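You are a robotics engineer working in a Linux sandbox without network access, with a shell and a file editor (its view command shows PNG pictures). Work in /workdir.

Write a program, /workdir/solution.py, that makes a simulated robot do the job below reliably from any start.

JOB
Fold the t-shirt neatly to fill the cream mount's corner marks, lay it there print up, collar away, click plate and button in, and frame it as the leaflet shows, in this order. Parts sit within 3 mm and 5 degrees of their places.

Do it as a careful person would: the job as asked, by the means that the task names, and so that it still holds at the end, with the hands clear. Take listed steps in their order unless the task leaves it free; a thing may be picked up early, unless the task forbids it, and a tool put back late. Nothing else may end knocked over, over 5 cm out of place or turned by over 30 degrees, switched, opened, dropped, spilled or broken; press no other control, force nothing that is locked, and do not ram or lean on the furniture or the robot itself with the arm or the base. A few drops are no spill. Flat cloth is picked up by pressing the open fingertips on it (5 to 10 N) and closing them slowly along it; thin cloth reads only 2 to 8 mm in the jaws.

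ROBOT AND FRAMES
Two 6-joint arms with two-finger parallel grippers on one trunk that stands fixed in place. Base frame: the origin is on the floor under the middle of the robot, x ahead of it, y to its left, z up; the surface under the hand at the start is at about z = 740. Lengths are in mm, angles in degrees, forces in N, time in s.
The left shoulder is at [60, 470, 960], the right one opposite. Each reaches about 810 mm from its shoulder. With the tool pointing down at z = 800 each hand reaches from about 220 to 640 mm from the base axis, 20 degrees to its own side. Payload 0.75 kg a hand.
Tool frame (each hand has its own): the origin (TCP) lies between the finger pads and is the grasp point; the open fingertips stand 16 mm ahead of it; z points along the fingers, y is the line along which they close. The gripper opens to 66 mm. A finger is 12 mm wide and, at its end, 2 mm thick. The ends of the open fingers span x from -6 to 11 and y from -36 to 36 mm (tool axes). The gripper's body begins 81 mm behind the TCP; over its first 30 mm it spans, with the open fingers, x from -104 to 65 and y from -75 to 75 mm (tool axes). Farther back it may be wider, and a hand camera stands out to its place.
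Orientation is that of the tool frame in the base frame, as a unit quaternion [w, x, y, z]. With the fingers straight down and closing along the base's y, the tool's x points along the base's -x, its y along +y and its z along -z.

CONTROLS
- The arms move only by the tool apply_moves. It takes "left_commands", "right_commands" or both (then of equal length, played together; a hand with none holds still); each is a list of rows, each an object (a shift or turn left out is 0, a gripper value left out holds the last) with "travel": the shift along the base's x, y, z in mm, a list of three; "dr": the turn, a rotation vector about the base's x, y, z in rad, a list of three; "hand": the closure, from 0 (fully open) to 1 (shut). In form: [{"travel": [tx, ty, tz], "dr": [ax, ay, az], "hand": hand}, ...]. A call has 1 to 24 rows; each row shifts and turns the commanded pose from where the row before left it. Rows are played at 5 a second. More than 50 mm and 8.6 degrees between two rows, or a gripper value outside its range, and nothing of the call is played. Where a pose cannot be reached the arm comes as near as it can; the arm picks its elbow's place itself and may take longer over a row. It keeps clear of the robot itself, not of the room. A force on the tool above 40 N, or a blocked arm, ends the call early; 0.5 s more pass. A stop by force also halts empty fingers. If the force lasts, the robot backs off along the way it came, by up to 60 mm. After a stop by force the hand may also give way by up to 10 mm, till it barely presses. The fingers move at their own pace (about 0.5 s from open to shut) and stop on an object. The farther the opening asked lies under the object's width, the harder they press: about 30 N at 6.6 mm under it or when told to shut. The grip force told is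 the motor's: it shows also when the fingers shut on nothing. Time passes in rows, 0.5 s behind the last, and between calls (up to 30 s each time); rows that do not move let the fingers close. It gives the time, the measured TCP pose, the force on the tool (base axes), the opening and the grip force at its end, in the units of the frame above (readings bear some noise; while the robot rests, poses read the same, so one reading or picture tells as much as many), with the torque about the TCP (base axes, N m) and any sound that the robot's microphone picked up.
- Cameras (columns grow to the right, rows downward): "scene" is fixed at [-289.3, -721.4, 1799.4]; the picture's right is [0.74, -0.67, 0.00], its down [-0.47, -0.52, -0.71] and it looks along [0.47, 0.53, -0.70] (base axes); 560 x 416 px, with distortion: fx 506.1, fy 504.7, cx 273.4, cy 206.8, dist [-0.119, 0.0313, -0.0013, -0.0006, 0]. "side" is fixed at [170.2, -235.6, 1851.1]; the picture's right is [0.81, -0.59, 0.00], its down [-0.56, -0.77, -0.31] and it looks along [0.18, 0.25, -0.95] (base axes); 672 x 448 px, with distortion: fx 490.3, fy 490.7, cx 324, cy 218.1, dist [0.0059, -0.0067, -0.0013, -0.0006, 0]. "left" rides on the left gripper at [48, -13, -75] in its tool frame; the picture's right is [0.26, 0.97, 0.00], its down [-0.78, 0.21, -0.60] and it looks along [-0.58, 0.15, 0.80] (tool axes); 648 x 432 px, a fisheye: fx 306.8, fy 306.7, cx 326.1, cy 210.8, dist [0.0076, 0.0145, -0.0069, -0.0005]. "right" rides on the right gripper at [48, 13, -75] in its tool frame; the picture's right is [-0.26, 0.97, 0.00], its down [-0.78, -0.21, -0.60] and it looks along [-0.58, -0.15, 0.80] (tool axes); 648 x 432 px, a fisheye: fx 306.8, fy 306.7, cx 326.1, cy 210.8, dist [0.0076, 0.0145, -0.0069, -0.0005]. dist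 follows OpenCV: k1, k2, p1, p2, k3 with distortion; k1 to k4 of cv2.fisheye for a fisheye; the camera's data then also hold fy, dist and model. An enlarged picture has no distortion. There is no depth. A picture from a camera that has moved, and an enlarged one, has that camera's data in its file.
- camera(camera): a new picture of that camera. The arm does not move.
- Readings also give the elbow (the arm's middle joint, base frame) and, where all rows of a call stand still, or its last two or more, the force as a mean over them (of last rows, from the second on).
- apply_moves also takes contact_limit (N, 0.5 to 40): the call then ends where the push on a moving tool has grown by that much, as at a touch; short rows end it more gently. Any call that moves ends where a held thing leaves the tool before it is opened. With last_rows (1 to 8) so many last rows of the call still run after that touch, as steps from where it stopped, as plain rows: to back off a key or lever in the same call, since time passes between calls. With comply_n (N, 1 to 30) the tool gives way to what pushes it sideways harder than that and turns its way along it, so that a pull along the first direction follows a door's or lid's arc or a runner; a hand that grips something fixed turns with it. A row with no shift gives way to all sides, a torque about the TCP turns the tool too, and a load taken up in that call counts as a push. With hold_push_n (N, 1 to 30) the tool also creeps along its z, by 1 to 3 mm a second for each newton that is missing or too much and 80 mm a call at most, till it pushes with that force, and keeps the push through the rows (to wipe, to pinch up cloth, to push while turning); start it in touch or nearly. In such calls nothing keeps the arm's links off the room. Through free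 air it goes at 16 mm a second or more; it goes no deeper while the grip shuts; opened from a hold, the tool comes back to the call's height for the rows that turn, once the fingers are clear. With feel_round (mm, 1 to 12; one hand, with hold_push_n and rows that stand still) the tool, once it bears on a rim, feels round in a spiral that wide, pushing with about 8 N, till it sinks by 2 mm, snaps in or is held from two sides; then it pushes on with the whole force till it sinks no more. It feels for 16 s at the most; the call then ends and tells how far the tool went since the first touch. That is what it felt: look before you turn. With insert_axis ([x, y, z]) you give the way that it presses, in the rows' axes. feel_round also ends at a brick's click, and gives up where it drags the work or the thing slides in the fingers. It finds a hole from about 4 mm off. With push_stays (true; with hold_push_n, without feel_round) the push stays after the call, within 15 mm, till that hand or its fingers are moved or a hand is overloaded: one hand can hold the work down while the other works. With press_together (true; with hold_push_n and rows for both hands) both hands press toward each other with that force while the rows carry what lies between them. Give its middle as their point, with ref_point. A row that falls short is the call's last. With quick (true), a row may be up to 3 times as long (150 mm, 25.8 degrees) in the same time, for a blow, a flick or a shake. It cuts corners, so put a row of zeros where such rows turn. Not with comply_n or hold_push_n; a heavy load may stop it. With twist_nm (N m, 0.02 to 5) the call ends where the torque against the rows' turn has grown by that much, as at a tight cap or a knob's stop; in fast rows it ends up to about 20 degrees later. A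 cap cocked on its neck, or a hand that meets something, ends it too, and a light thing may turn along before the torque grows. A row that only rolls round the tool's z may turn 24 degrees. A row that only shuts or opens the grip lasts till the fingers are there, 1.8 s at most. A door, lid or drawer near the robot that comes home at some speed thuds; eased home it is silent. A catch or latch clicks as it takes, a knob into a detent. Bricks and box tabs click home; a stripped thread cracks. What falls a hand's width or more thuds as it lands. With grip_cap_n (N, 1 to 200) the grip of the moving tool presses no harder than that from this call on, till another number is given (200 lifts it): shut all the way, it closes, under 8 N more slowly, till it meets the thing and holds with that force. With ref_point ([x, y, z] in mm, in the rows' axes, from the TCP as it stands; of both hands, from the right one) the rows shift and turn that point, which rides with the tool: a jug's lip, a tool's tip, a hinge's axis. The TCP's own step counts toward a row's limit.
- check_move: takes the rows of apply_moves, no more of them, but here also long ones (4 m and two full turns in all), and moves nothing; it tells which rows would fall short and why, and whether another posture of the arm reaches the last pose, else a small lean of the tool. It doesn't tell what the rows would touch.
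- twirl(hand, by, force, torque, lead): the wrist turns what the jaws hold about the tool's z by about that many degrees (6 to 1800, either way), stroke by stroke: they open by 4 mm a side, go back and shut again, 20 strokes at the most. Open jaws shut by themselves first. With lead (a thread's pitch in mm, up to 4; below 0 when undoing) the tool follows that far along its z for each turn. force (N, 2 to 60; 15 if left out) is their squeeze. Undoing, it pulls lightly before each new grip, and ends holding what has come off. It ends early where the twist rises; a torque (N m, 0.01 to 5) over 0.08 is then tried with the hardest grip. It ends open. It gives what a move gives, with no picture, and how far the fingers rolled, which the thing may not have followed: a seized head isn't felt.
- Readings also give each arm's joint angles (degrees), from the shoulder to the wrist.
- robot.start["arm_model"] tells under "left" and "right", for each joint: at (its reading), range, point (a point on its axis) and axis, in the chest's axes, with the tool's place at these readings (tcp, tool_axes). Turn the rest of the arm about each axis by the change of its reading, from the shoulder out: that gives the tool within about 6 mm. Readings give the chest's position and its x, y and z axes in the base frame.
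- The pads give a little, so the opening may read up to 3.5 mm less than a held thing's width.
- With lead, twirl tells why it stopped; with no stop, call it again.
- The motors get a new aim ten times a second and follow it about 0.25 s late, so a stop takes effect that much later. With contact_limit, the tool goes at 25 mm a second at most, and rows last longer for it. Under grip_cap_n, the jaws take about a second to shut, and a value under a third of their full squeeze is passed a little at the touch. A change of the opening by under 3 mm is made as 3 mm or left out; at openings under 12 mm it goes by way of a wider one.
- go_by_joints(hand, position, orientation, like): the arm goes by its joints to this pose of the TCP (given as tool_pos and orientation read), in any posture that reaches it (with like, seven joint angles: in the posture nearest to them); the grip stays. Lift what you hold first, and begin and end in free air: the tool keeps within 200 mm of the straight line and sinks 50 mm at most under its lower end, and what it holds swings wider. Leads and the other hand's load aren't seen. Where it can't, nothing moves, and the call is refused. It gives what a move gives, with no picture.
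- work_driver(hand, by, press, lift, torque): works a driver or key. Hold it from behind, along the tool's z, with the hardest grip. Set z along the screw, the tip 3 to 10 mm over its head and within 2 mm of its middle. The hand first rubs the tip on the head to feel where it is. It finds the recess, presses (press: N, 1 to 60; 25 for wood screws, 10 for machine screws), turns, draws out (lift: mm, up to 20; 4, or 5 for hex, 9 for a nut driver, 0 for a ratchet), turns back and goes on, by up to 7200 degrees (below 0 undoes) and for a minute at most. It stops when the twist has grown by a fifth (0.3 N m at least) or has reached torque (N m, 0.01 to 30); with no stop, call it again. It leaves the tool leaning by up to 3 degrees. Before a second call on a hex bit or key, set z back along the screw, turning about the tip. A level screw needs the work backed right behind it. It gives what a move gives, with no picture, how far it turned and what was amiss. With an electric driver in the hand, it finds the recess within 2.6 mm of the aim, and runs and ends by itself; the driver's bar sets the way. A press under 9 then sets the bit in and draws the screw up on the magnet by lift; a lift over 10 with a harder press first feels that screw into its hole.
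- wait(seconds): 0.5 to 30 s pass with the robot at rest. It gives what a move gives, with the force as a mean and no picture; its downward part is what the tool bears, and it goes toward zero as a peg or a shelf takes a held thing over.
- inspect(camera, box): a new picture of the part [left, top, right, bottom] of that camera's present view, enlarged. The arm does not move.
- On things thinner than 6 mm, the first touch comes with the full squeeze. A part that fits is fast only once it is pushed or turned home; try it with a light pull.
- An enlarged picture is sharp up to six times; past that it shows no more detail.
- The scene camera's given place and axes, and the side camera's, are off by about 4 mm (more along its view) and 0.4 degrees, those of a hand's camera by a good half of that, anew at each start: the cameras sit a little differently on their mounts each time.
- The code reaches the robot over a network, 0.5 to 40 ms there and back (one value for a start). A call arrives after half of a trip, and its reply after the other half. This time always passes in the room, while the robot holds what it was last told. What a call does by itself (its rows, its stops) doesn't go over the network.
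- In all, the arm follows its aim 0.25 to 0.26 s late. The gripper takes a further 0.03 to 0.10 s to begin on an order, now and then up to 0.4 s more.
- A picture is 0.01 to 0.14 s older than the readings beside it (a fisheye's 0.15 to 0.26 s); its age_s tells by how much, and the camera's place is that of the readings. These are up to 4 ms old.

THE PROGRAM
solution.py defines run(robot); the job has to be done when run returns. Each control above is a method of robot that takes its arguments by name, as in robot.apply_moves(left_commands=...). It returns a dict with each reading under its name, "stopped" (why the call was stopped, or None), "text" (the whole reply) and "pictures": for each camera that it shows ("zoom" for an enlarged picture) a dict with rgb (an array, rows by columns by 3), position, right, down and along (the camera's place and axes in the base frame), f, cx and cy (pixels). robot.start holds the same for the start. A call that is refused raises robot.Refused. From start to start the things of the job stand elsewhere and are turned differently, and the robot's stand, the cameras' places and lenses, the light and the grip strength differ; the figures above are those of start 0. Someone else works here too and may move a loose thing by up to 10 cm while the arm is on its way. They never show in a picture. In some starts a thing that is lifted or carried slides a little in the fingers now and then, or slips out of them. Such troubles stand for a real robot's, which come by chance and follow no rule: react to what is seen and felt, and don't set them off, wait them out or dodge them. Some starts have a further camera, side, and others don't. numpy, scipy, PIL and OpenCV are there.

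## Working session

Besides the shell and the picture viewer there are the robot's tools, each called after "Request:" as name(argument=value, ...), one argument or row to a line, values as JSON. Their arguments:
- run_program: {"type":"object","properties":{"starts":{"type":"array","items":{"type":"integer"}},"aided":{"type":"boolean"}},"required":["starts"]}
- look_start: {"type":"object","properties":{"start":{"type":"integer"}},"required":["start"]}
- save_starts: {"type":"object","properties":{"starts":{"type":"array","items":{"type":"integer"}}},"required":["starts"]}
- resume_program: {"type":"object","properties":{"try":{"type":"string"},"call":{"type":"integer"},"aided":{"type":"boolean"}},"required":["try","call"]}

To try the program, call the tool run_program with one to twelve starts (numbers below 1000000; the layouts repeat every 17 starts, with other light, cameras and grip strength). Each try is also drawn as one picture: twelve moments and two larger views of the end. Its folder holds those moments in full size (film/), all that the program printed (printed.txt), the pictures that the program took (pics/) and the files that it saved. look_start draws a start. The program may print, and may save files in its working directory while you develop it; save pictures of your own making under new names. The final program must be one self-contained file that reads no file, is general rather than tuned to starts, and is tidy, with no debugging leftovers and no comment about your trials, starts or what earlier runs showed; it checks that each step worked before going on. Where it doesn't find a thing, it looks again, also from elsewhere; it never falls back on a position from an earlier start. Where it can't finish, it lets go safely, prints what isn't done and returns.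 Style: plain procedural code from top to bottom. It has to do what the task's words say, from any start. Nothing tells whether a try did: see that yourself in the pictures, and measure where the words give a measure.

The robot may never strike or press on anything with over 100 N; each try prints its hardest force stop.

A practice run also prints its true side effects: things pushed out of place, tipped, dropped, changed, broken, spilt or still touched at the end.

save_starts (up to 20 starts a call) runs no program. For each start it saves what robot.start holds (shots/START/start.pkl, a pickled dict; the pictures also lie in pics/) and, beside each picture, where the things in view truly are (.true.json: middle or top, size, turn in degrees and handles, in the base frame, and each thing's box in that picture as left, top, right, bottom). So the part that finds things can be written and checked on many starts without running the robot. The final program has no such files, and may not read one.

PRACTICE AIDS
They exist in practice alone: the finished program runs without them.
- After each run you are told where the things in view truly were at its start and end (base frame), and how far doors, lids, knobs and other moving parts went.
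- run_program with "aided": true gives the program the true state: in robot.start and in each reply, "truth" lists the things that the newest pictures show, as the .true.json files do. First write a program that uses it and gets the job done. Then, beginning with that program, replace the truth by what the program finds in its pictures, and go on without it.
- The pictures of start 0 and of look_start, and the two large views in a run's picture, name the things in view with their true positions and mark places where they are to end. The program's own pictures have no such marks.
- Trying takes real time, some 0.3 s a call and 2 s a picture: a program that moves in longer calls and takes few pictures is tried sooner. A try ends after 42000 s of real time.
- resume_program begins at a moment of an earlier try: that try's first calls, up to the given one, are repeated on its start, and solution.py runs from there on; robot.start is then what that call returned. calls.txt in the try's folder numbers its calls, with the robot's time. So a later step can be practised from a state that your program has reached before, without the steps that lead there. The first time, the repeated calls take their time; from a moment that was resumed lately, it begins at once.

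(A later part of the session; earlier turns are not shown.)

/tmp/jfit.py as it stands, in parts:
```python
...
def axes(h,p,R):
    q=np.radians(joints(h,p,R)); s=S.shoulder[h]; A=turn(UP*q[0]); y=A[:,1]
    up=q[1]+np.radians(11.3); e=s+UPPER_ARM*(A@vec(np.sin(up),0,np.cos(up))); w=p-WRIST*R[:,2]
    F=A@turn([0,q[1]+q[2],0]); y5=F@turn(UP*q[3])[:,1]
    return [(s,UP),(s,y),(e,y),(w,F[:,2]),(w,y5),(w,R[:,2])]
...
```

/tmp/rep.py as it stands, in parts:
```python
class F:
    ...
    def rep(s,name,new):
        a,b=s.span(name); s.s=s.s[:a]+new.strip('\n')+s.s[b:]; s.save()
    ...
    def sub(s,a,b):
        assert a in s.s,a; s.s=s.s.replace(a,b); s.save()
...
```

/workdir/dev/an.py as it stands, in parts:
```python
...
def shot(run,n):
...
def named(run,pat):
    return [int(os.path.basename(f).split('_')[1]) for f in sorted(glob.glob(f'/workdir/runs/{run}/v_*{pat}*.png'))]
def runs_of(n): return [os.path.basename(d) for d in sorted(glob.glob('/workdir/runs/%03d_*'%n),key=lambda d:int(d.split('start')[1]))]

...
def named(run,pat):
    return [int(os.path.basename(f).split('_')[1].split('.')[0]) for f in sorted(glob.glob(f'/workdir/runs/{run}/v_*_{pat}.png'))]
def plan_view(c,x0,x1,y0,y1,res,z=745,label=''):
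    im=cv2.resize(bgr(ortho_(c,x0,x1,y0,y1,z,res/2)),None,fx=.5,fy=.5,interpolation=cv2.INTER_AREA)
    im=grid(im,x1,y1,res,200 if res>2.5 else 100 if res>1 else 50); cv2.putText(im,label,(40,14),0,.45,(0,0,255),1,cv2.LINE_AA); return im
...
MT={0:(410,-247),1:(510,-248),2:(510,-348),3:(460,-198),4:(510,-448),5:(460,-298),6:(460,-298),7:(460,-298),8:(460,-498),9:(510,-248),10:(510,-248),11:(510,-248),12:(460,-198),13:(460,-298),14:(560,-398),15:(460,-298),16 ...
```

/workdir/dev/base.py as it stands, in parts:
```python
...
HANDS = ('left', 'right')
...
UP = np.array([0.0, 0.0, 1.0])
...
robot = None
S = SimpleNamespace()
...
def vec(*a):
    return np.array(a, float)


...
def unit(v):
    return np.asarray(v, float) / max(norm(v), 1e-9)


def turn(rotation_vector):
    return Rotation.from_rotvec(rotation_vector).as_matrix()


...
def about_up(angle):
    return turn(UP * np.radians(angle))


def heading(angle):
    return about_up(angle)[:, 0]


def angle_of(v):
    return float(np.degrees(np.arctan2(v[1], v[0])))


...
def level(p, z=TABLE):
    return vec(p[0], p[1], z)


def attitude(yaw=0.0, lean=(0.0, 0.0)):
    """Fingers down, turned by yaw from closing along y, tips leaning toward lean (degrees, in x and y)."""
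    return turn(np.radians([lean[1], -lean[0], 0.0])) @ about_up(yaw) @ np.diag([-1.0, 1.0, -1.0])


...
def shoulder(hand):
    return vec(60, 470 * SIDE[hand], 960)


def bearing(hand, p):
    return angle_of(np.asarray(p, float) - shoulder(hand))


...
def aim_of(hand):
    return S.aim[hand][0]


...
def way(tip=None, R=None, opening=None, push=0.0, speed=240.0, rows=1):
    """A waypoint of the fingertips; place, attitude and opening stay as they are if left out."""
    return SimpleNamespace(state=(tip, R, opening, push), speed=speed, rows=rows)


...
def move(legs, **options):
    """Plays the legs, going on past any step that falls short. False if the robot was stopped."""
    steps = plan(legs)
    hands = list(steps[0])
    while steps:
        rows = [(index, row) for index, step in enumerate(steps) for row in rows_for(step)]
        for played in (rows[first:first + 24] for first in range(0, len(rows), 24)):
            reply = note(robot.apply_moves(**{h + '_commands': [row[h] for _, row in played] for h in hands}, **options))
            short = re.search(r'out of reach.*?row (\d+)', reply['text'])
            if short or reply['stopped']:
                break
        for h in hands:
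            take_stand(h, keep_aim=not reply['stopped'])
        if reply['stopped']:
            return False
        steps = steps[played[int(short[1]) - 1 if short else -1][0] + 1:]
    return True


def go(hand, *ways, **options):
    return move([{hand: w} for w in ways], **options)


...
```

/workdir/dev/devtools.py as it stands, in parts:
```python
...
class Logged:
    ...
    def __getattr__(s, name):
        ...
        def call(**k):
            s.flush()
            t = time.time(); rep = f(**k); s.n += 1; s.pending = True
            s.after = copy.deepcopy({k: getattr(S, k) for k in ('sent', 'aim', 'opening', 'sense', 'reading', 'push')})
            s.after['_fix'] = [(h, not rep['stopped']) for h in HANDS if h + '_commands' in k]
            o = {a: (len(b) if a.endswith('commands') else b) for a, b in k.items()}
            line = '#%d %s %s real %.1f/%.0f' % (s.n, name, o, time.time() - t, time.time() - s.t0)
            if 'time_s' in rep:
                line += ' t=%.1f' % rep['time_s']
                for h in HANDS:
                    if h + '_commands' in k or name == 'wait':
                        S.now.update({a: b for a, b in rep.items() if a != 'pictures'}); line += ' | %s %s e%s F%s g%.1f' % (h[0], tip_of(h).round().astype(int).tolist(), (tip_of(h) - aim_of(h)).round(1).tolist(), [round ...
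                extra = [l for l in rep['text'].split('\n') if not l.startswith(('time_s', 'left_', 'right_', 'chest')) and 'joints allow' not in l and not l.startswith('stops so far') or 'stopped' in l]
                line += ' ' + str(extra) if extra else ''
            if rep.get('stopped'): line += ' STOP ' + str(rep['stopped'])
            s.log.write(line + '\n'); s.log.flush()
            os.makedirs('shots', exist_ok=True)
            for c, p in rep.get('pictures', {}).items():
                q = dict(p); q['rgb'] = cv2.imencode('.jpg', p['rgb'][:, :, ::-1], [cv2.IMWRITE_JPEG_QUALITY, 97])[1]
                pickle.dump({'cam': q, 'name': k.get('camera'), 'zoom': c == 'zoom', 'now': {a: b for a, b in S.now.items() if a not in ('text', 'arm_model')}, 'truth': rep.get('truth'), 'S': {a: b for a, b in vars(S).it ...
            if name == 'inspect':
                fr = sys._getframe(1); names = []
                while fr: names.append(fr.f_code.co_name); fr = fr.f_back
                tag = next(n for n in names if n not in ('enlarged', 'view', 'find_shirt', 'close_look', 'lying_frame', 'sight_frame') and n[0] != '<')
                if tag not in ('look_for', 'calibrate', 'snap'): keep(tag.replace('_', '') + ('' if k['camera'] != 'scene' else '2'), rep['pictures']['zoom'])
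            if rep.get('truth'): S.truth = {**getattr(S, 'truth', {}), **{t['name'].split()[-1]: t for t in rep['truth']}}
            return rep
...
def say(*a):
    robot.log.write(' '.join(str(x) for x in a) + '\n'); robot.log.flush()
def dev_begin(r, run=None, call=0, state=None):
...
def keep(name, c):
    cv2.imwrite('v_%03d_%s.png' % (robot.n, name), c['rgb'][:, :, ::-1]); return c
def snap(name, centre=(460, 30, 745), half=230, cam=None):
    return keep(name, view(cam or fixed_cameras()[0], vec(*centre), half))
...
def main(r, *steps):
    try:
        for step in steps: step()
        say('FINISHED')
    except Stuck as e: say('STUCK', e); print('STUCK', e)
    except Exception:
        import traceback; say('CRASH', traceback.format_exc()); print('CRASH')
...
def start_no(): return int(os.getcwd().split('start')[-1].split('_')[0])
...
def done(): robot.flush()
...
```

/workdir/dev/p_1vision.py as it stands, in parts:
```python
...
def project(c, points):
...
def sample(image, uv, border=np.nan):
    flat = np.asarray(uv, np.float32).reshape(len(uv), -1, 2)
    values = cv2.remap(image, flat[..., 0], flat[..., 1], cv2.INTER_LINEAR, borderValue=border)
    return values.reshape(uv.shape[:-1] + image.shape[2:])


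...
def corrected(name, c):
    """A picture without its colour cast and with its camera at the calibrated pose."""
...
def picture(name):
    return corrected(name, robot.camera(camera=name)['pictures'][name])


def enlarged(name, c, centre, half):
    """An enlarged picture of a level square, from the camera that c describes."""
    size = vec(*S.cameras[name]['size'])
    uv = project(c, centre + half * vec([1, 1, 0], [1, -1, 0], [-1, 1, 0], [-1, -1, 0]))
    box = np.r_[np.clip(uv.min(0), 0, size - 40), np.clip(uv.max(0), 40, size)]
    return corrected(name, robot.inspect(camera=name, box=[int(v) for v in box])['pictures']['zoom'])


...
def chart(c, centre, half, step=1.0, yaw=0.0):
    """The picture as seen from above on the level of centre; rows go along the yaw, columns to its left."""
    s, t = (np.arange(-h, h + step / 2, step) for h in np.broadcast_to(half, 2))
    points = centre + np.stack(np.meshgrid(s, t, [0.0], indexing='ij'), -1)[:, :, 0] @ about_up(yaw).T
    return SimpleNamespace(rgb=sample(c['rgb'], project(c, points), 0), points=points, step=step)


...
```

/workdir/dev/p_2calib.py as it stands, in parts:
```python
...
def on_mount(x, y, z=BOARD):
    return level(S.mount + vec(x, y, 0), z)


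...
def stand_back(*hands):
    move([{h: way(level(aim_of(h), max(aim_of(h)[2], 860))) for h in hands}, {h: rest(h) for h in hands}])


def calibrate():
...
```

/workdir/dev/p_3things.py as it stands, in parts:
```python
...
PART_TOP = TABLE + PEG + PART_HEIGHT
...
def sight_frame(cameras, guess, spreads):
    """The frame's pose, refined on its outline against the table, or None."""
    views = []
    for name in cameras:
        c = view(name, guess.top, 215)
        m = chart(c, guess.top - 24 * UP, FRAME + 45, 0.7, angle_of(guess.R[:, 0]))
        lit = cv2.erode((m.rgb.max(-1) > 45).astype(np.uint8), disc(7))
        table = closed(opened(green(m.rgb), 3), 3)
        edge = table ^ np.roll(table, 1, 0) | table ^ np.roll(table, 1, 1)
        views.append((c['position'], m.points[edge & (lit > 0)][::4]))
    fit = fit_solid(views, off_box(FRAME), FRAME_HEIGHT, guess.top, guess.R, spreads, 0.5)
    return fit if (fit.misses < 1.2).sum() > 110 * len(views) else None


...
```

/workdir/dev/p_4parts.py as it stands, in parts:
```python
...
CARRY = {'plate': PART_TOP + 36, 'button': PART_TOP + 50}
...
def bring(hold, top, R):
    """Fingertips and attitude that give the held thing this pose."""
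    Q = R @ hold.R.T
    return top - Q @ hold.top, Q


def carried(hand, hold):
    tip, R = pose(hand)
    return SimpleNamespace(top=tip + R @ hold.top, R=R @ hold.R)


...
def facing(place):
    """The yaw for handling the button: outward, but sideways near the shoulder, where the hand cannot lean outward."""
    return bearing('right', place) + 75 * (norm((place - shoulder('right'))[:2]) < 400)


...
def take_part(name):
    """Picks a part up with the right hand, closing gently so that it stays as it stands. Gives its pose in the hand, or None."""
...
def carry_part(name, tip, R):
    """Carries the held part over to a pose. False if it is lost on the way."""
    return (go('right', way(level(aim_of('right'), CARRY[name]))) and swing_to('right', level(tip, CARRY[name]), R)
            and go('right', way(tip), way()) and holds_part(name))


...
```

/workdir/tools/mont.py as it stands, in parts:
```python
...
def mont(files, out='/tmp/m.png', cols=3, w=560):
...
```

View /workdir/start0/pics/000_left.png

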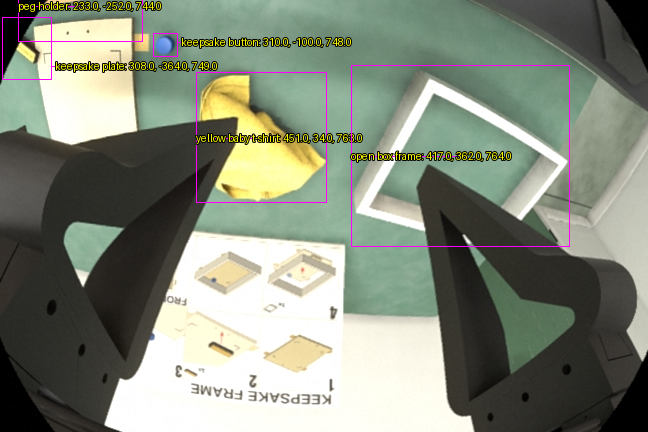

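```bash
cd /workdir; for s in 313 320; do W=135 tools/g 46 '^(\{|part b|down|held b|placed b|MISSED|stood|STUCK|unseen)|STOP' $s | awk '{print} /tilt 1[3-8][0-9]/{n++} n>=1{exit}'; done;  for s in 311 318; do W=135 tools/g 46 '^(\{|part|down|held b|placed|MISSED|stood|STUCK|unseen)|STOP' $s | head -34; done
```

```text
== 046_start313
{cap: 5, deeper: -2, peck: 1}
part button [-168.8 -130.7 6.9] [-0. -0.] 84.3 TRUE tilt 0 err [-0.8 1.3 -0.6]
down [1.5 3.3 0.4]
held button [ 0.7 -1.8 -6.7] [-0.3 -0.9 -7.1] [ 0. -3.8 -0. ] TRUE tilt 8 err [-0.2 2.4 -2.3]
held button [-0.3 -0.9 -7.1] [-0. -1.1 -7.1] [ 0. -0.6 0. ] TRUE tilt 10 err [ 0.3 0.4 -2.3]
placed button (([0.8, 6.2, 3.2]), 31.6, 90.0, np.float64(3.8), TRUE tilt 33 err [-0.2 -0.3 -2. ])
part button [-177.6 -57.5 11.9] [ 0. 29.9] 90.0 TRUE tilt 33 err [-1.6 1. -3.3]
down [0.6 0.7 1.3]
held button [ 0.9 1.3 -7.9] [ 3.6 -1.3 -8. ] [-0. -2.9 0. ] TRUE tilt 31 err [ 0.7 -1.6 -2.3]
stood [ 2.1 0.2 -1.1]
part button [-139.4 -162.9 5.1] [ 0. 30.3] 90.0 TRUE tilt 32 err [ 0.6 -0.4 -1.1]
down [ 0.2 -2.5 -1.5]
held button [ 0.8 -2.1 -7.6] [ 1.3 -1.4 -7.7] [-0. -0.4 -0. ] TRUE tilt 33 err [-0.3 -0.6 -1.2]
held button [ 1.3 -1.4 -7.7] [ 1.2 -0.9 -7.4] [0. 1.1 0. ] TRUE tilt 1 err [ 0.6 0.2 -1.2]
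placed button (([-2.8, -4.7, 3.1]), 31.8, -165.0, np.float64(3.2), TRUE tilt 32 err [ 0.5 1.5 -2.1])
down [ 2.3 -0.5 0.5]
down [ 0.6 -0.5 -0.7]
stood [ 1.5 -0.2 -0.8]
down [-0.5 3.2 0.4]
down [ 0.5 0.9 -0. ]
part button [-212.5 -67. 0.9] [ 0. -0.] 102.7 TRUE tilt 180 err [ 0.5 1. -7.6]
== 046_start320
{cap: 200, deeper: 0, peck: 1}
part button [-201.4 125.2 7. ] [ 0. -0.] 108.1 TRUE tilt 0 err [-0.4 -2.8 -0.5]
down [1.4 0.7 1.2]
held button [ 0.9 0. -8.7] [-2. -0.1 -9.2] [ 0. -3.2 -0. ] TRUE tilt 1 err [-0.1 0.3 -2. ]
held button [-2. -0.1 -9.2] [-2.3 0. -9.5] [ 0. 0.1 -0. ] TRUE tilt 3 err [ 0.3 1.1 -1.8]
placed button (([ 2.2, -2.2, -0.9]), 0.0, 76.1, np.float64(0.5), TRUE tilt 0 err [-0.8 -0.2 -0.4])
part button [-175.1 -67.5 8.9] [-0. -0.] 76.1 TRUE tilt 0 err [-1.1 -0.5 -0.6]
down [ 0.2 -0.2 0.8]
held button [ 1.9 0.4 -10.2] [ 0.5 0.4 -11. ] [ 0. -3.7 -0. ] TRUE tilt 3 err [-0.2 0.9 -2.1]
stood [ 0.2 -1.4 2.3]
part button [-139.7 -171.9 9.2] [-0. -0.] 59.1 TRUE tilt 5 err [-0.7 1.1 -3.3]
down [-0.6 1. 0.3]
held button [ 2.1 -0.1 -10.2] [ 1.5 0.4 -11.4] [-0. -4.8 0. ] TRUE tilt 5 err [-0.3 0.4 -2.2]
held button [ 1.5 0.4 -11.4] [ 1.5 0.1 -11.2] [-0. 0.1 -0. ] TRUE tilt 1 err [-0.4 -0.2 -1.8]
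held button [ 1.5 0.1 -11.2] [ 1.7 0.6 -11.6] [ 0. -2.3 -0. ] TRUE tilt 4 err [-0.5 0.2 -1.2]
stood [ 1.8 -0.3 0.5]
part button [-137.9 -170.5 8.9] [-0. -0.] 59.4 TRUE tilt 5 err [ 0.1 1.5 -3.6]
down [-0.6 -0.1 0. ]
held button [ 2.1 -0.8 -9.8] [ 2.8 0.1 -11.6] [ 0. -5.2 -0. ] TRUE tilt 6 err [-0.2 0.5 -2. ]
stood [ 1.4 -1.8 2.2]
part button [-138.5 -171.7 8.7] [-0. -0.] 59.1 TRUE tilt 5 err [ 1.5 -0.7 -3.8]
down [-0.6 0.4 -0.5]
held button [ 1. -1.1 -9.4] [ 2.3 0.2 -11.2] [-0. -4.9 -0. ] TRUE tilt 6 err [ 0.2 0.9 -2.3]
#329 {right: 4}  t=452.5 | r [399, -454, 807] e[6.8, -33.1, 0.1] F[0, 0, 0] g0.0 [stopped in row 4 (right hand): the held thing left th
down [ 1.9 -0.8 0. ]
down [-0.2 0.8 0.6]
stood [-0.1 0.2 -0.5]
down [ 0.7 0.7 -0.5]
down [0.6 0.8 0.8]
part button [ 9.8 -106.4 1.2] [31.2 0. ] 0.0 TRUE tilt 95 err [-1.8 -0.4 -9. ]
down [ 0.2 -0.5 -8. ]
held button [ 0.4 -0.3 -0.9] [ 3.2 -0.8 0.1] [-0. 3.3 0. ] TRUE tilt 93 err [-5.3 -0.1 -8.6]
held button [ 3.2 -0.8 0.1] [ 5.7 -1. -0.8] [-0. 3.6 -0. ] TRUE tilt 131 err [ -2.2 -1.3 -10.5]
== 046_start311
{cap: 200, deeper: 0, peck: 3}
part button [-146.3 -29.1 4.9] [-30.4 0. ] 180.0 TRUE tilt 33 err [ 0.2 -0.1 -1.3]
down [ 1.6 0.3 -0.5]
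held button [-3.1 -0.4 -8.8] [-1.8 -0.8 -8.7] [-0. 1.3 0. ] TRUE tilt 1 err [-0.3 1.9 -0.4]
placed button (([0.4, 6.6, 1.9]), 31.7, 135.0, np.float64(4.0), TRUE tilt 33 err [ 0.6 2.4 -3.3])
unseen plate
STUCK the button did not click in
STUCK the button did not click in
== 046_start318
{cap: 5, deeper: 0, peck: 3}
part button [-157.8 -130.5 6.8] [ 0. -0.] 104.7 TRUE tilt 0 err [ 0.2 -1.5 -0.7]
down [-1. -1.5 0.7]
held button [ 0.8 0.3 -10. ] [ 1.7 1.5 -10.3] [-0. -2. -0.] TRUE tilt 14 err [-0.6 -1.1 -1.1]
held button [ 1.7 1.5 -10.3] [ 2.1 1.5 -10.5] [-0. -2.1 -0. ] TRUE tilt 14 err [-0.2 -2.6 -2.3]
placed button (([-2.8, -1.9, -2.7]), 0.0, 117.3, np.float64(1.4), TRUE tilt 0 err [ 0.2 -1.9 -2.2])
part button [-180. -66.6 7.1] [ 0. -0.] 117.4 TRUE tilt 0 err [-0. -1.6 -2.4]
down [ 0.6 -0.7 -0.6]
#64 {right: 3, grip_cap_n: 200}  t=82.7 | r [284, -259, 750] e[1.6, 2.2, 3.1] F[-2, -1, 0] g25.5 [stopped in row 2 (right hand): the fo
held button [ 2. 2.5 -6.4] [ 6.5 1. -8. ] [-0. -2.3 0. ] TRUE tilt 1 err [ 0.1 -0.8 -2.7]
stood [-0.5 -1.2 -1.9]
part button [-141.2 -171.7 7. ] [ 0. -0.] 95.8 TRUE tilt 0 err [ 0.8 -0.7 -1.5]
down [-0.9 2.5 -0.3]
held button [ 2.8 -1.1 -9.9] [ 8.5 -0.1 -10.4] [0. 4.2 0. ] TRUE tilt 32 err [ 1.5 -6.8 -1.2]
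held button [ 8.5 -0.1 -10.4] [ 4.4 -0.1 -9.8] [ 0. -4.8 0. ] TRUE tilt 34 err [ 0.3 -3.3 -1.4]
part plate [ 84.9 138.9 6.2] [-0.8 -0.4] 1.9 TRUE tilt 0 err [ 2. -0.1 -1.3]
down [ 1.3 -0.7 0.4]
placed plate (([-0.6, 1.9, -3.3]), 0.9, 90.4, 0, TRUE tilt 1 err [ 0.3 -2.1 -0.8])
part plate [-177.7 37.3 5.2] [-0.8 -1.4] 90.5 TRUE tilt 1 err [ 0.4 -1.4 -2.3]
down [-0.3 1.7 0.6]
stood [ 0.6 1.4 -0.4]
part plate [ -65.8 -228.4 5.2] [-35.7 -0.2] 90.3 TRUE tilt 38 err [ 0.5 -1.4 0.6]
down [-0. 1.3 -0.6]
placed plate (([-3.4, 2.8, -6. ]), 38.8, 89.7, 0, TRUE tilt 38 err [-0. -2.3 -0.6])
part plate [-180.3 38.2 3.1] [-36. -0.6] 90.1 TRUE tilt 38 err [ 0.1 -1.8 -1.5]
down [ -1. -3.1 -48.1]
MISSED 0.8
part plate [-180.1 38.1 3.6] [-36.3 -0.3] 90.0 TRUE tilt 38 err [ 0.3 -1.9 -1. ]
down [ 1. -5. -45.7]
MISSED 0.0
part plate [-180.5 37.6 3.4] [-35.2 -0.1] 90.0 TRUE tilt 38 err [-0.3 -2.4 -1.3]
down [ 0.4 -3.3 -47.2]
MISSED 0.0
```

```bash
cd /workdir; grep -l "held thing left" runs/*/log.txt | wc -l; ls -d runs/* | wc -l; for f in $(grep -l "held thing left" runs/*/log.txt); do echo -n "$(echo $f | cut -d/ -f2) : "; grep -B1 "held thing left" $f | grep -v '^--' | sed -E "s/apply_moves//; s/_commands//g; s/'//g; s/real [^ ]*//; s/e\[[^]]*\]//g; s/F\[[^]]*\]//g; s/\[stopped in (row [0-9]+).*/\1/; s/ +/ /g" | cut -c1-110 | tr '\n' ';' | cut -c1-420; echo; done; python3 - <<'E'
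exec(open('/workdir/dev/an.py').read())
ims=[]
for run in ['046_start308','046_start320']:
    for n in range(2,8):
        try:
            c=shot(run,n)
        except Exception: continue
        if c['_name']=='side' and not c['_zoom']:
            M=MT[int(run[-3:])%17]; ims.append(plan_view(c,M[0]-260,M[0]+230,M[1]-380,M[1]+200,1.2,745,run)); break
mont(ims,cols=2,w=ims[0].shape[1])
E
```

```text
11
175
011_start188 : pinch right [616.6 -38.5 740. ] [617.1 -35.2 747. ] 2.8;#34 {left: 18, right: 18} t=103.2 | l [568.4, 103.4, 804.3] gap 0.0 | r [569.4, -57.7, 799.5] gap 2.5 row 4;

011_start86 : #19 {right: 15} t=67.8 | r [552.1, -135.9, 766.4] gap 36.5;#20 {right: 7, hold_push_n: 7} t=69.2 | r [552.6, -141.7, 766.9] gap 22.1 row 3;#26 {left: 14} t=83.4 | l [327.3, 74.3, 759.8] gap 36.4;#27 {left: 7, hold_push_n: 7} t=84.5 | l [327.4, 75.2, 760.1] gap 26.5 row 2;

021_start188 : CLOSE 1 row 7;#37 {left: 18, right: 18} t=104.5 | l [446.5, 79.0, 889.7] gap 0.0 | r [450.4, -38.3, 886.4] gap 1.8 row 10;

034_start239 : #66 {right: 1} t=92.1 | r [311, 167, 757] g29.9;#67 {left: 10, right: 10, hold_push_n: 7, insert_axis: [0, 0, -1]} t=94.3 | l [539, 175, 744] g15.4 | r [317, ;

034_start241 : frame [535.4 402.3 788. ] [-3. 0.3 -0. ] 86.28178256887549 86.08958349057835;#30 {left: 17} t=38.3 | l [433, 411, 852] g0.0 row 5;

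038_start274 : #119 {left: 1} t=171.3 | l [318, 97, 756] g25.2;#120 {left: 10} t=178.7 | l [316, 97, 743] g6.7 row 7;

045_start292 : CLOSE 2 row 2;#94 {left: 16, right: 16} t=143.6 | l [332, 108, 811] g2.2 | r [334, -8, 817] g0.0 row 13;

045_start301 : #217 {right: 1} t=273.6 | r [582, -199, 758] g21.5;#218 {right: 4} t=275.0 | r [581, -198, 750] g0.0 row 4;

046_start309 : #99 {right: 6, grip_cap_n: 5} t=137.1 | r [276, -259, 751] g19.2;#100 {right: 3, grip_cap_n: 200} t=137.8 | r [276, -259, 752] g0.0 row 1;

046_start310 : try [1.5 8.7] [-0.2 8.3 -6. ] 0;#455 {right: 5} t=577.0 | r [393, -437, 757] g8.7 row 2;

046_start320 : #328 {right: 1} t=450.8 | r [420, -568, 808] g23.4;#329 {right: 4} t=452.5 | r [399, -454, 807] g0.0 row 4;
```

View /tmp/m.png

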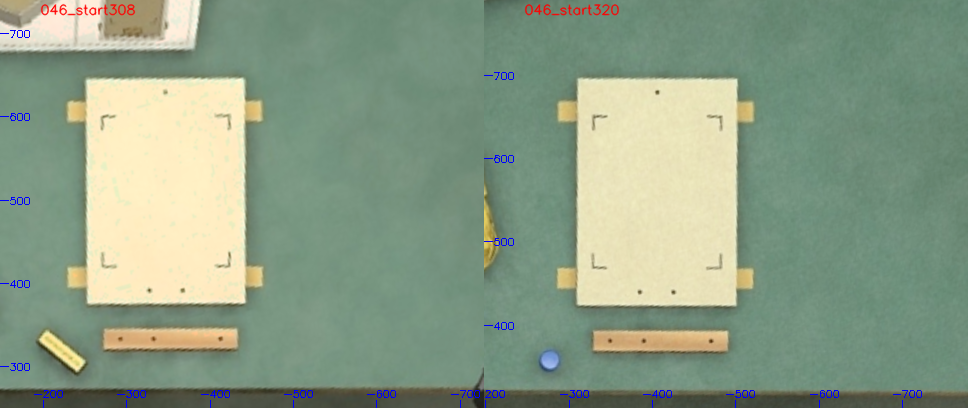

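```bash
cd /workdir; python3 - <<'E'
import re,glob
rows=[]
for d in sorted(glob.glob('runs/046_*')):
    L=open(d+'/log.txt').read().split('\n'); V=eval(L[0]); st=None
    for i,l in enumerate(L):
        if l.startswith('part '):
            v=[float(x) for x in re.findall(r'-?\d+\.\d*',l)]; t=re.search(r'TRUE tilt (\d+) err \[(.*)\]',l)
            st=dict(name=l.split()[1],pos=v[:2],t0=int(t[1]),err=t[2]); 
            if abs(v[0]+177)<12 and abs(v[1])<90: st=None
        elif st and l.startswith('down'): st['down']=l[5:]
        elif st and l.startswith('#') and 'grip_cap_n' in l: st['gap']=st.get('gap','')+' '+re.search(r' g(\d+\.\d)',l)[1]
        elif st and l.startswith(('held','MISSED')):
            t=re.search(r'TRUE tilt (\d+)',l)
            if st['t0']<60: rows.append((st['name'],st['t0']>20,V['cap'],d[-3:],V['deeper'],st['t0'],t and int(t[1]),st['down'],st['gap']))
            st=None
for r in sorted(rows,key=lambda r:r[:4]):
    if r[0]=='button' or r[1]: print(r[0][0],*r[2:])
E
```

```text
b 5 306 0 0 0 [-1.  -0.1  0.1]  23.0 22.3
b 5 306 0 0 5 [-0.6 -0.1 -0.3]  23.0 22.3
b 5 306 0 0 16 [ 2.2  1.6 -0.2]  24.1 23.0
b 5 306 0 14 8 [-0.  -0.2 -1. ]  24.1 23.0
b 5 307 0 0 1 [0.4 0.2 1.2]  23.0 22.1
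b 5 307 0 5 5 [ 0.9 -2.1 -0.8]  23.8 23.5
b 5 307 0 5 5 [ 0.9  0.3 -1.5]  23.8 23.5
b 5 309 -2 0 0 [ 2.6  0.9 -0.4]  23.0 22.4
b 5 309 -2 0 4 [-1.3 -2.   0. ]  23.0 22.1
b 5 309 -2 5 4 [-1.6 -1.2  0.6]  24.0 23.4
b 5 309 -2 0 1 [ 0.7 -0.2 -0.4]  24.0 23.4
b 5 310 0 0 2 [1.6 1.5 0.2]  23.1 22.3
b 5 310 0 1 7 [-0.9 -0.8 -0.2]  22.8 22.4
b 5 313 -2 0 8 [1.5 3.3 0.4]  23.1 22.6
b 5 315 0 0 3 [ 0.5 -1.3 -0. ]  23.0 22.1
b 5 315 0 5 6 [-0.9  0.4  1.1]  23.8 23.5
b 5 315 0 11 3 [-0.1  0.8  0.4]  23.8 23.5
b 5 318 0 0 14 [-1.  -1.5  0.7]  24.1 22.7
b 5 318 0 0 32 [-0.9  2.5 -0.3]  24.1 22.7
b 5 321 -2 0 1 [ 0.1 -0.2 -0.1]  23.0 22.4
b 5 321 -2 0 7 [0.6 0.2 0.4]  23.1 22.4
b 5 321 -2 5 5 [ 0.5 -1.  -0.2]  23.8 23.4
b 200 308 0 0 0 [ 2.2 -2.3  0.4]  22.1 22.1
b 200 308 0 5 5 [-0.   3.4  0.5]  23.4 23.4
b 200 308 0 5 5 [ 1.1 -0.9  0.5]  23.4 23.4
b 200 308 0 5 5 [-0.9  0.5  3. ]  23.4 23.4
b 200 308 0 5 5 [0.9 0.7 0.7]  23.4 23.4
b 200 308 0 5 5 [ 1.4 -0.9  0.5]  23.4 23.4
b 200 308 0 5 5 [-0.  -1.2  0.5]  23.4 23.4
b 200 314 0 0 2 [1.1 0.6 2. ]  22.2 22.2
b 200 314 0 0 1 [-0.2  0.2  1.1]  22.1 22.1
b 200 314 0 0 3 [1.  1.4 1.9]  22.2 22.2
b 200 320 0 0 1 [1.4 0.7 1.2]  22.0 22.0
b 200 320 0 5 5 [-0.6  1.   0.3]  23.4 23.4
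b 200 320 0 5 6 [-0.6 -0.1  0. ]  23.4 23.4
b 200 320 0 5 6 [-0.6  0.4 -0.5]  23.4 23.4
b 5 306 0 29 None [-1.2 -3.1 -1.2]  21.2 0.0
b 5 313 -2 32 33 [ 0.2 -2.5 -1.5]  22.9 22.1
b 5 315 0 33 32 [-0.2  1.2 -0.2]  23.0 22.4
b 200 311 0 33 1 [ 1.6  0.3 -0.5]  22.1 22.1
p 5 318 0 38 37 [-0.   1.3 -0.6]  21.3 20.4
p 5 321 -2 38 None [0.4 1.3 1.7]  12.1 0.0
p 5 321 -2 38 27 [ 2.3 -1.  -0.7]  20.4 19.0
p 5 321 -2 38 20 [1.3 0.6 0.4]  21.1 19.1
p 200 308 0 38 35 [-0.9 -1.3 -1.2]  20.0 20.0
p 200 320 0 38 30 [ 0.7  0.7 -0.5]  18.8 18.8
```

```bash
cd /workdir; python3 - <<'E'
exec(open('/workdir/dev/an.py').read())
ims=[]
for run in runs_of(46):
    M=MT[int(run[-3:])%17]; out=[]
    for n in named(run,'sightpart'):
        d=pickle.load(open(f'/workdir/runs/{run}/shots/{n}.pkl','rb'))
        for t in d['truth'] or []:
            if t['name'].endswith('button') and abs(t['centre'][0]-M[0]+140)<12 and abs(t['centre'][1]-M[1]+170)<12:
                e=(t['centre'][0]-M[0],t['centre'][1]-M[1],t['centre'][2],t['tilt'])
                if e not in out:
                    out.append(e)
                    if t['tilt'] in (5,14) and len(ims)<4 and len(out)<4 and (len(out)==1 or t['tilt']==14):
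                        ims.append(cv2.imread(f'/workdir/runs/{run}/v_{n:03d}_sightpart.png')); print(t)
    print(run[-3:],M,out)
mont(ims,cols=4,w=380)
E
```

```text
{'name': 'keepsake button', 'centre': [270.0, -421.0, 754.0], 'size': [24.0, 24.0, 17.0], 'yaw': 152.0, 'tilt': 14, 'foot_top_z': [742.0, 766.0]}
306 (410, -247) [(-139.0, -174.0, 749.0, 0), (-139.0, -172.0, 749.0, 0), (-140.0, -174.0, 754.0, 14)]
{'name': 'keepsake button', 'centre': [370.0, -419.0, 752.0], 'size': [24.0, 24.0, 17.0], 'yaw': -180.0, 'tilt': 5, 'foot_top_z': [743.0, 762.0]}
307 (510, -248) [(-140.0, -171.0, 752.0, 5), (-140.0, -172.0, 752.0, 5)]
{'name': 'keepsake button', 'centre': [371.0, -520.0, 753.0], 'size': [24.0, 24.0, 17.0], 'yaw': -12.0, 'tilt': 5, 'foot_top_z': [743.0, 762.0]}
308 (510, -348) [(-139.0, -172.0, 753.0, 5), (-139.0, -174.0, 753.0, 5), (-140.0, -172.0, 753.0, 5), (-138.0, -172.0, 753.0, 5), (-140.0, -175.0, 752.0, 5)]
309 (460, -198) [(-141.0, -169.0, 749.0, 0), (-140.0, -173.0, 750.0, 0)]
310 (510, -448) [(-141.0, -169.0, 749.0, 1)]
311 (460, -298) []
313 (460, -298) [(-140.0, -167.0, 748.0, 32), (-138.0, -173.0, 749.0, 180), (-141.0, -171.0, 749.0, 180)]
314 (460, -498) [(-140.0, -170.0, 749.0, 0), (-139.0, -169.0, 749.0, 0)]
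{'name': 'keepsake button', 'centre': [370.0, -418.0, 752.0], 'size': [24.0, 24.0, 17.0], 'yaw': -50.0, 'tilt': 5, 'foot_top_z': [742.0, 762.0]}
315 (510, -248) [(-140.0, -170.0, 752.0, 5), (-139.0, -169.0, 754.0, 11), (-141.0, -168.0, 748.0, 33)]
318 (460, -198) [(-142.0, -171.0, 749.0, 0)]
320 (560, -398) [(-139.0, -173.0, 753.0, 5), (-138.0, -172.0, 753.0, 5), (-140.0, -171.0, 753.0, 5)]
321 (460, -298) [(-140.0, -174.0, 749.0, 0), (-140.0, -171.0, 753.0, 5)]
```

View /tmp/m.png

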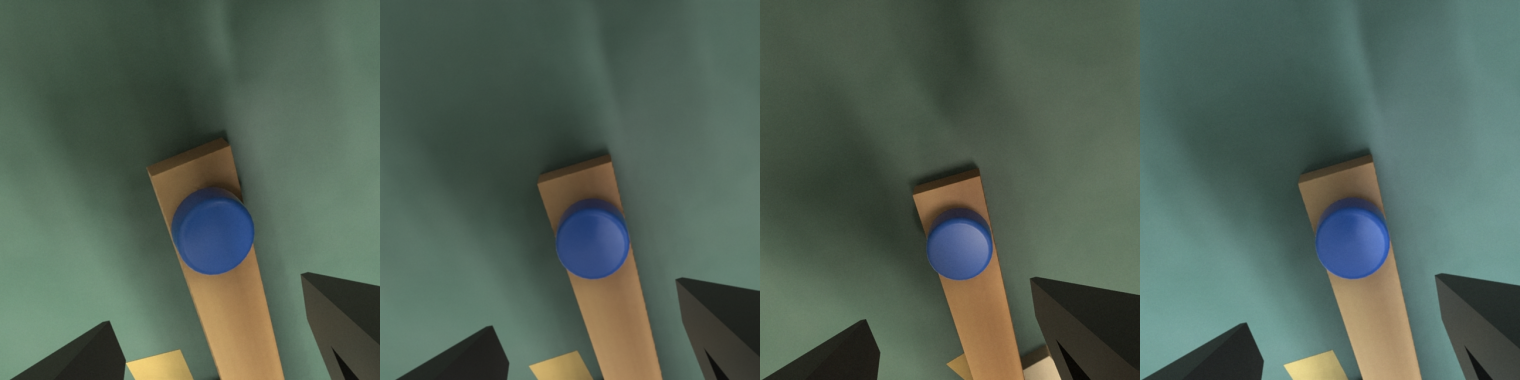

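```bash
cd /workdir; mkdir -p old/dev6 && cp dev/*.py old/dev6/; python3 - <<'E'
exec(open('/workdir/tools/rep.py').read())
f=F('p_1vision.py')
f.rep('enlarged','''def enlarged(name, c, centre, half, axes=np.eye(3)):
    """An enlarged picture of a square in the plane of the first two axes, from the camera that c describes."""
    size = vec(*S.cameras[name]['size'])
    uv = project(c, centre + half * vec([1, 1, 0], [1, -1, 0], [-1, 1, 0], [-1, -1, 0]) @ axes.T)
    box = np.r_[np.clip(uv.min(0), 0, size - 40), np.clip(uv.max(0), 40, size)]
    return corrected(name, robot.inspect(camera=name, box=[int(v) for v in box])['pictures']['zoom'])
''')
f.rep('chart','''def chart(c, centre, half, step=1.0, axes=np.eye(3)):
    """The picture laid onto the plane through centre; rows go along the first axis, columns along the second."""
    s, t = (np.arange(-h, h + step / 2, step) for h in np.broadcast_to(half, 2))
    points = centre + np.stack(np.meshgrid(s, t, [0.0], indexing='ij'), -1)[:, :, 0] @ axes.T
    return SimpleNamespace(rgb=sample(c['rgb'], project(c, points), 0), points=points, step=step)


def square_to(eye, centre):
    """Axes of the plane through a point that lies square to the line of sight; the third points at the eye."""
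    toward = unit(eye - centre)
    across = unit(np.cross(UP, toward))
    return np.c_[np.cross(across, toward), across, toward]
''')
f=F('p_3things.py')
f.sub("0.7, angle_of(guess.R[:, 0]))","0.7, about_up(angle_of(guess.R[:, 0])))")
E
cat tools/rep.py
cat > /tmp/e.py <<'E'
def run(r):
    global V
    dev_begin(r); i=start_no()%17
    V=dict(cap=200,deeper=0,peck=3)
    def side_look(hold,name):
        top=carried('right',hold).top; toward=bearing('left',top)
        go('left',way(level(shoulder('left')+560*heading(toward),825),attitude(toward,25*heading(toward)),66),way())
        c=picture('left'); keep('leftfull',c)
        enlarged('left',c,top,34,square_to(c['position'],top))
        say('truth',name,S.truth[name], carried('right',hold).top, carried('right',hold).R[:,2])
    def job():
        calibrate()
        for k in range(4):
            hold=take_part('button')
            if not hold: stand_back('right'); continue
            place=on_mount(20,-170,PART_TOP); tip,R=bring(hold,place,about_up(facing(place)))
            carry_part('button',level(tip,CARRY['button']-10),R); side_look(hold,'button')
            if k==0:
                go('right',way(R=R@turn([0,0.3,0])),way()); side_look(hold,'button')
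            go('right',way(opening=40),way(rows=5)); go('right',way(aim_of('right')+40*UP)); stand_back(*HANDS)
            robot.wait(seconds=2); snap('drop',place,120); say('dropped',S.truth['button'])
            robot.wait(seconds=10); snap('drop2',place,120); say('later',S.truth['button'])
    main(r,job); done()
E
tools/b < /tmp/e.py
```

```text
class F:
    def __init__(s,p): s.p='/workdir/dev/'+p; s.s=open(s.p).read()
    def span(s,name):
        a=s.s.index('\ndef %s('%name)+1; b=s.s.find('\n\n\n',a); return a,(len(s.s)-1 if b<0 else b)
    def rep(s,name,new):
        a,b=s.span(name); s.s=s.s[:a]+new.strip('\n')+s.s[b:]; s.save()
    def cut(s,name):
        a,b=s.span(name); s.s=s.s[:a-3]+s.s[b:]; s.save()
    def sub(s,a,b):
        assert a in s.s,a; s.s=s.s.replace(a,b); s.save()
    def save(s): open(s.p,'w').write(s.s)
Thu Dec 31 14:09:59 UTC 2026
```

Request:
run_program(
  starts=[306,307,311,314],
  aided=true,
)

```text
start 306: the program ran to its end; ended at 208 s after 141 calls; force stops 0; side effects: none; picture: runs/047_start306/film.png
truly, at the start (base frame, mm): yellow baby t-shirt middle [451.0, 34.0, 763.0], its own corners (two of the hem, then the upper outer ends) [[493.0, -27.0, 775.0], [345.0, 8.0, 742.0], [461.0, 130.0, 741.0], [516.0, -16.0, 767.0]], the middle of its top edge [504.0, -27.0, 742.0], 25% lying open; open box frame middle [418.0, 362.0, 764.0], turned -8.0 degrees; keepsake plate middle [308.0, -364.0, 749.0], turned -121.0 degrees; keepsake button middle [310.0, -100.0, 748.0], turned 101.0 degrees; peg holder middle [233.0, -253.0, 744.0], turned -90.0 degrees
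truly, at the end (base frame, mm): yellow baby t-shirt middle [451.0, 34.0, 763.0], its own corners (two of the hem, then the upper outer ends) [[493.0, -27.0, 775.0], [345.0, 8.0, 742.0], [461.0, 130.0, 741.0], [516.0, -16.0, 767.0]], the middle of its top edge [504.0, -27.0, 742.0], 25% lying open; open box frame middle [418.0, 362.0, 764.0], turned -8.0 degrees; keepsake plate middle [308.0, -364.0, 749.0], turned -121.0 degrees; keepsake button middle [432.0, -387.0, 749.0], turned -130.0 degrees

start 307: the program ran to its end; ended at 201 s after 134 calls; force stops 0; side effects: none; picture: runs/047_start307/film.png
truly, at the start (base frame, mm): yellow baby t-shirt middle [513.0, 73.0, 763.0], its own corners (two of the hem, then the upper outer ends) [[569.0, 24.0, 775.0], [417.0, 22.0, 742.0], [499.0, 168.0, 741.0], [588.0, 41.0, 767.0]], the middle of its top edge [579.0, 28.0, 742.0], 25% lying open; open box frame middle [546.0, 376.0, 764.0], turned -80.0 degrees; keepsake plate middle [593.0, -114.0, 748.0], turned -100.0 degrees; keepsake button middle [363.0, -365.0, 748.0], turned 170.0 degrees; peg holder middle [333.0, -253.0, 744.0], turned -90.0 degrees
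truly, at the end (base frame, mm):

start 311: the program ran to its end; ended at 190 s after 128 calls; force stops 0; side effects: none; picture: runs/047_start311/film.png
truly, at the start (base frame, mm): yellow baby t-shirt middle [470.0, -33.0, 763.0], its own corners (two of the hem, then the upper outer ends) [[535.0, -68.0, 774.0], [391.0, -110.0, 752.0], [435.0, 62.0, 741.0], [553.0, -45.0, 767.0]], the middle of its top edge [545.0, -64.0, 742.0], 26% lying open; open box frame middle [450.0, 294.0, 764.0], turned 5.0 degrees; keepsake plate middle [409.0, -146.0, 747.0], turned -103.0 degrees; keepsake button middle [318.0, -327.0, 748.0], turned 86.0 degrees; peg holder middle [283.0, -303.0, 744.0], turned -90.0 degrees; leaflet middle [706.0, 1.0, 873.0], turned -92.0 degrees
truly, at the end (base frame, mm): yellow baby t-shirt middle [470.0, -33.0, 763.0], its own corners (two of the hem, then the upper outer ends) [[535.0, -68.0, 774.0], [391.0, -110.0, 752.0], [435.0, 62.0, 741.0], [553.0, -45.0, 767.0]], the middle of its top edge [545.0, -64.0, 742.0], 26% lying open; open box frame middle [450.0, 294.0, 764.0], turned 5.0 degrees; keepsake plate middle [409.0, -146.0, 747.0], turned -103.0 degrees; keepsake button middle [430.0, -469.0, 749.0], turned -53.0 degrees

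start 314: the program ran to its end; ended at 145 s after 125 calls; force stops 1, the hardest at 40 N; side effects: none; picture: runs/047_start314/film.png
truly, at the start (base frame, mm): yellow baby t-shirt middle [471.0, -216.0, 763.0], its own corners (two of the hem, then the upper outer ends) [[535.0, -253.0, 774.0], [386.0, -289.0, 745.0], [438.0, -122.0, 741.0], [553.0, -231.0, 767.0]], the middle of its top edge [545.0, -250.0, 742.0], 26% lying open; open box frame middle [428.0, 134.0, 764.0], turned 101.0 degrees; keepsake plate middle [401.0, -323.0, 748.0], turned 39.0 degrees; keepsake button middle [318.0, -117.0, 748.0], turned 48.0 degrees; peg holder middle [283.0, -503.0, 744.0], turned -90.0 degrees; leaflet middle [739.0, -115.0, 873.0], turned -96.0 degrees
truly, at the end (base frame, mm): yellow baby t-shirt middle [471.0, -216.0, 763.0], its own corners (two of the hem, then the upper outer ends) [[535.0, -253.0, 774.0], [386.0, -289.0, 745.0], [438.0, -122.0, 741.0], [553.0, -231.0, 767.0]], the middle of its top edge [545.0, -250.0, 742.0], 26% lying open; open box frame middle [436.0, 163.0, 764.0], turned 97.0 degrees; keepsake plate middle [401.0, -323.0, 748.0], turned 39.0 degrees; keepsake button middle [493.0, -673.0, 752.0], turned -114.0 degrees; peg holder middle [283.0, -503.0, 744.0], turned -90.0 degrees
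```

```bash
cd /workdir; W=190 tools/g 47 '^(part|dropped|later|MISSED|STUCK|CRASH|UNREACH|CLOSE)|STOP' | sed -E 's/name: keepsake button, //; s/size: \[[^]]*\], //; s/foot_top_z.*//'; tools/v 47 sidelook 7 220
```

```text
== 047_start306
part button [-96.3 149.2 7.2] [-0. -0.] 55.3 TRUE tilt 0 err [ 3.7 2.2 -0.3]
dropped {centre: [427.0, -461.0, 749.0], yaw: -130.0, tilt: 180, 
later {centre: [427.0, -461.0, 749.0], yaw: -130.0, tilt: 180, 
part button [ 17.3 -212.2 1. ] [-0. -0.] 75.2 TRUE tilt 180 err [ 0.3 1.8 -7.5]
dropped {centre: [436.0, -390.0, 749.0], yaw: -125.0, tilt: 180, 
later {centre: [436.0, -390.0, 749.0], yaw: -125.0, tilt: 180, 
part button [ 26.5 -141.4 1.1] [-0. -0.] 85.8 TRUE tilt 180 err [ 0.5 1.6 -7.4]
dropped {centre: [431.0, -387.0, 749.0], yaw: -126.0, tilt: 180, 
later {centre: [431.0, -387.0, 749.0], yaw: -126.0, tilt: 180, 
part button [ 21.6 -138.5 1.8] [-0. -0.] 86.4 TRUE tilt 180 err [ 0.6 1.5 -6.7]
dropped {centre: [432.0, -387.0, 749.0], yaw: -130.0, tilt: 180, 
later {centre: [432.0, -387.0, 749.0], yaw: -130.0, tilt: 180, 
== 047_start307
part button [-147. -116.3 7.1] [ 0. -0.] 93.4 TRUE tilt 0 err [-0. 0.7 -0.4]
dropped {centre: [530.0, -418.0, 800.0], yaw: 84.0, tilt: 18, 
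later {centre: [530.0, -418.0, 800.0], yaw: 84.0, tilt: 18, 
part button [ 50.2 -166. 2.1] [-0. -0.] 6.3 TRUE tilt 18 err [ 30.2 4. -57.4]
dropped {centre: [559.0, -416.0, 749.0], yaw: 116.0, tilt: 180, 
later {centre: [559.0, -416.0, 749.0], yaw: 116.0, tilt: 180, 
part button [ 49.1 -168.8 1.8] [-0. -0.] 6.0 TRUE tilt 180 err [ 0.1 -0.8 -6.7]
dropped {centre: [559.0, -416.0, 749.0], yaw: 118.0, tilt: 180, 
later {centre: [559.0, -416.0, 749.0], yaw: 118.0, tilt: 180, 
part button [ 49.2 -168. 1.9] [0. 0.] 6.1 TRUE tilt 180 err [ 0.2 0. -6.6]
dropped {centre: [528.0, -417.0, 805.0], yaw: 118.0, tilt: 172, 
later {centre: [528.0, -417.0, 805.0], yaw: 118.0, tilt: 172, 
== 047_start311
part button [-146.4 -28.8 4.8] [-30.4 0. ] 180.0 TRUE tilt 33 err [ 0.2 0.2 -1.4]
dropped {centre: [512.0, -461.0, 749.0], yaw: -61.0, tilt: 180, 
later {centre: [512.0, -461.0, 749.0], yaw: -61.0, tilt: 180, 
part button [ 51.3 -163.4 0.5] [-0. -0.] 0.6 TRUE tilt 180 err [-0.7 -0.4 -8. ]
MISSED 0.0
part button [ 125.9 -158.8 1.1] [-0. -0.] 1.0 TRUE tilt 180 err [73.9 4.2 -7.4]
dropped {centre: [491.0, -469.0, 752.0], yaw: -90.0, tilt: 95, 
later {centre: [491.0, -469.0, 752.0], yaw: -90.0, tilt: 95, 
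part button [ 35.8 -172. 6.2] [30.3 0. ] 0.0 TRUE tilt 95 err [ 0.3 -1. -4. ]
dropped {centre: [430.0, -469.0, 749.0], yaw: -53.0, tilt: 180, 
later {centre: [430.0, -469.0, 749.0], yaw: -53.0, tilt: 180, 
== 047_start314
part button [-126.8 448. 6.7] [ 7.8 29.1] 75.0 TRUE tilt 31 err [ 0.1 -1.3 1.5]
MISSED 0.0
part button [-130. 480.6 5.7] [-15.1 26.2] 120.0 TRUE tilt 32 err [ 0.3 -2.3 -0.5]
#58 {right: 5}  t=70.3 | r [333, -10, 780] e[1.9, 7.7, 17.8] F[0, 1, 1] g35.9 [stopped in row 5 (right hand): the force on the tool passed its limit at 40 N ] STOP
MISSED 0.0
part button [-209.8 441.3 3.2] [0. 0.] 65.0 TRUE tilt 33 err [-69.8 -33.7 -4.3]
dropped {centre: [493.0, -673.0, 752.0], yaw: -114.0, tilt: 95, 
later {centre: [493.0, -673.0, 752.0], yaw: -114.0, tilt: 95, 
```

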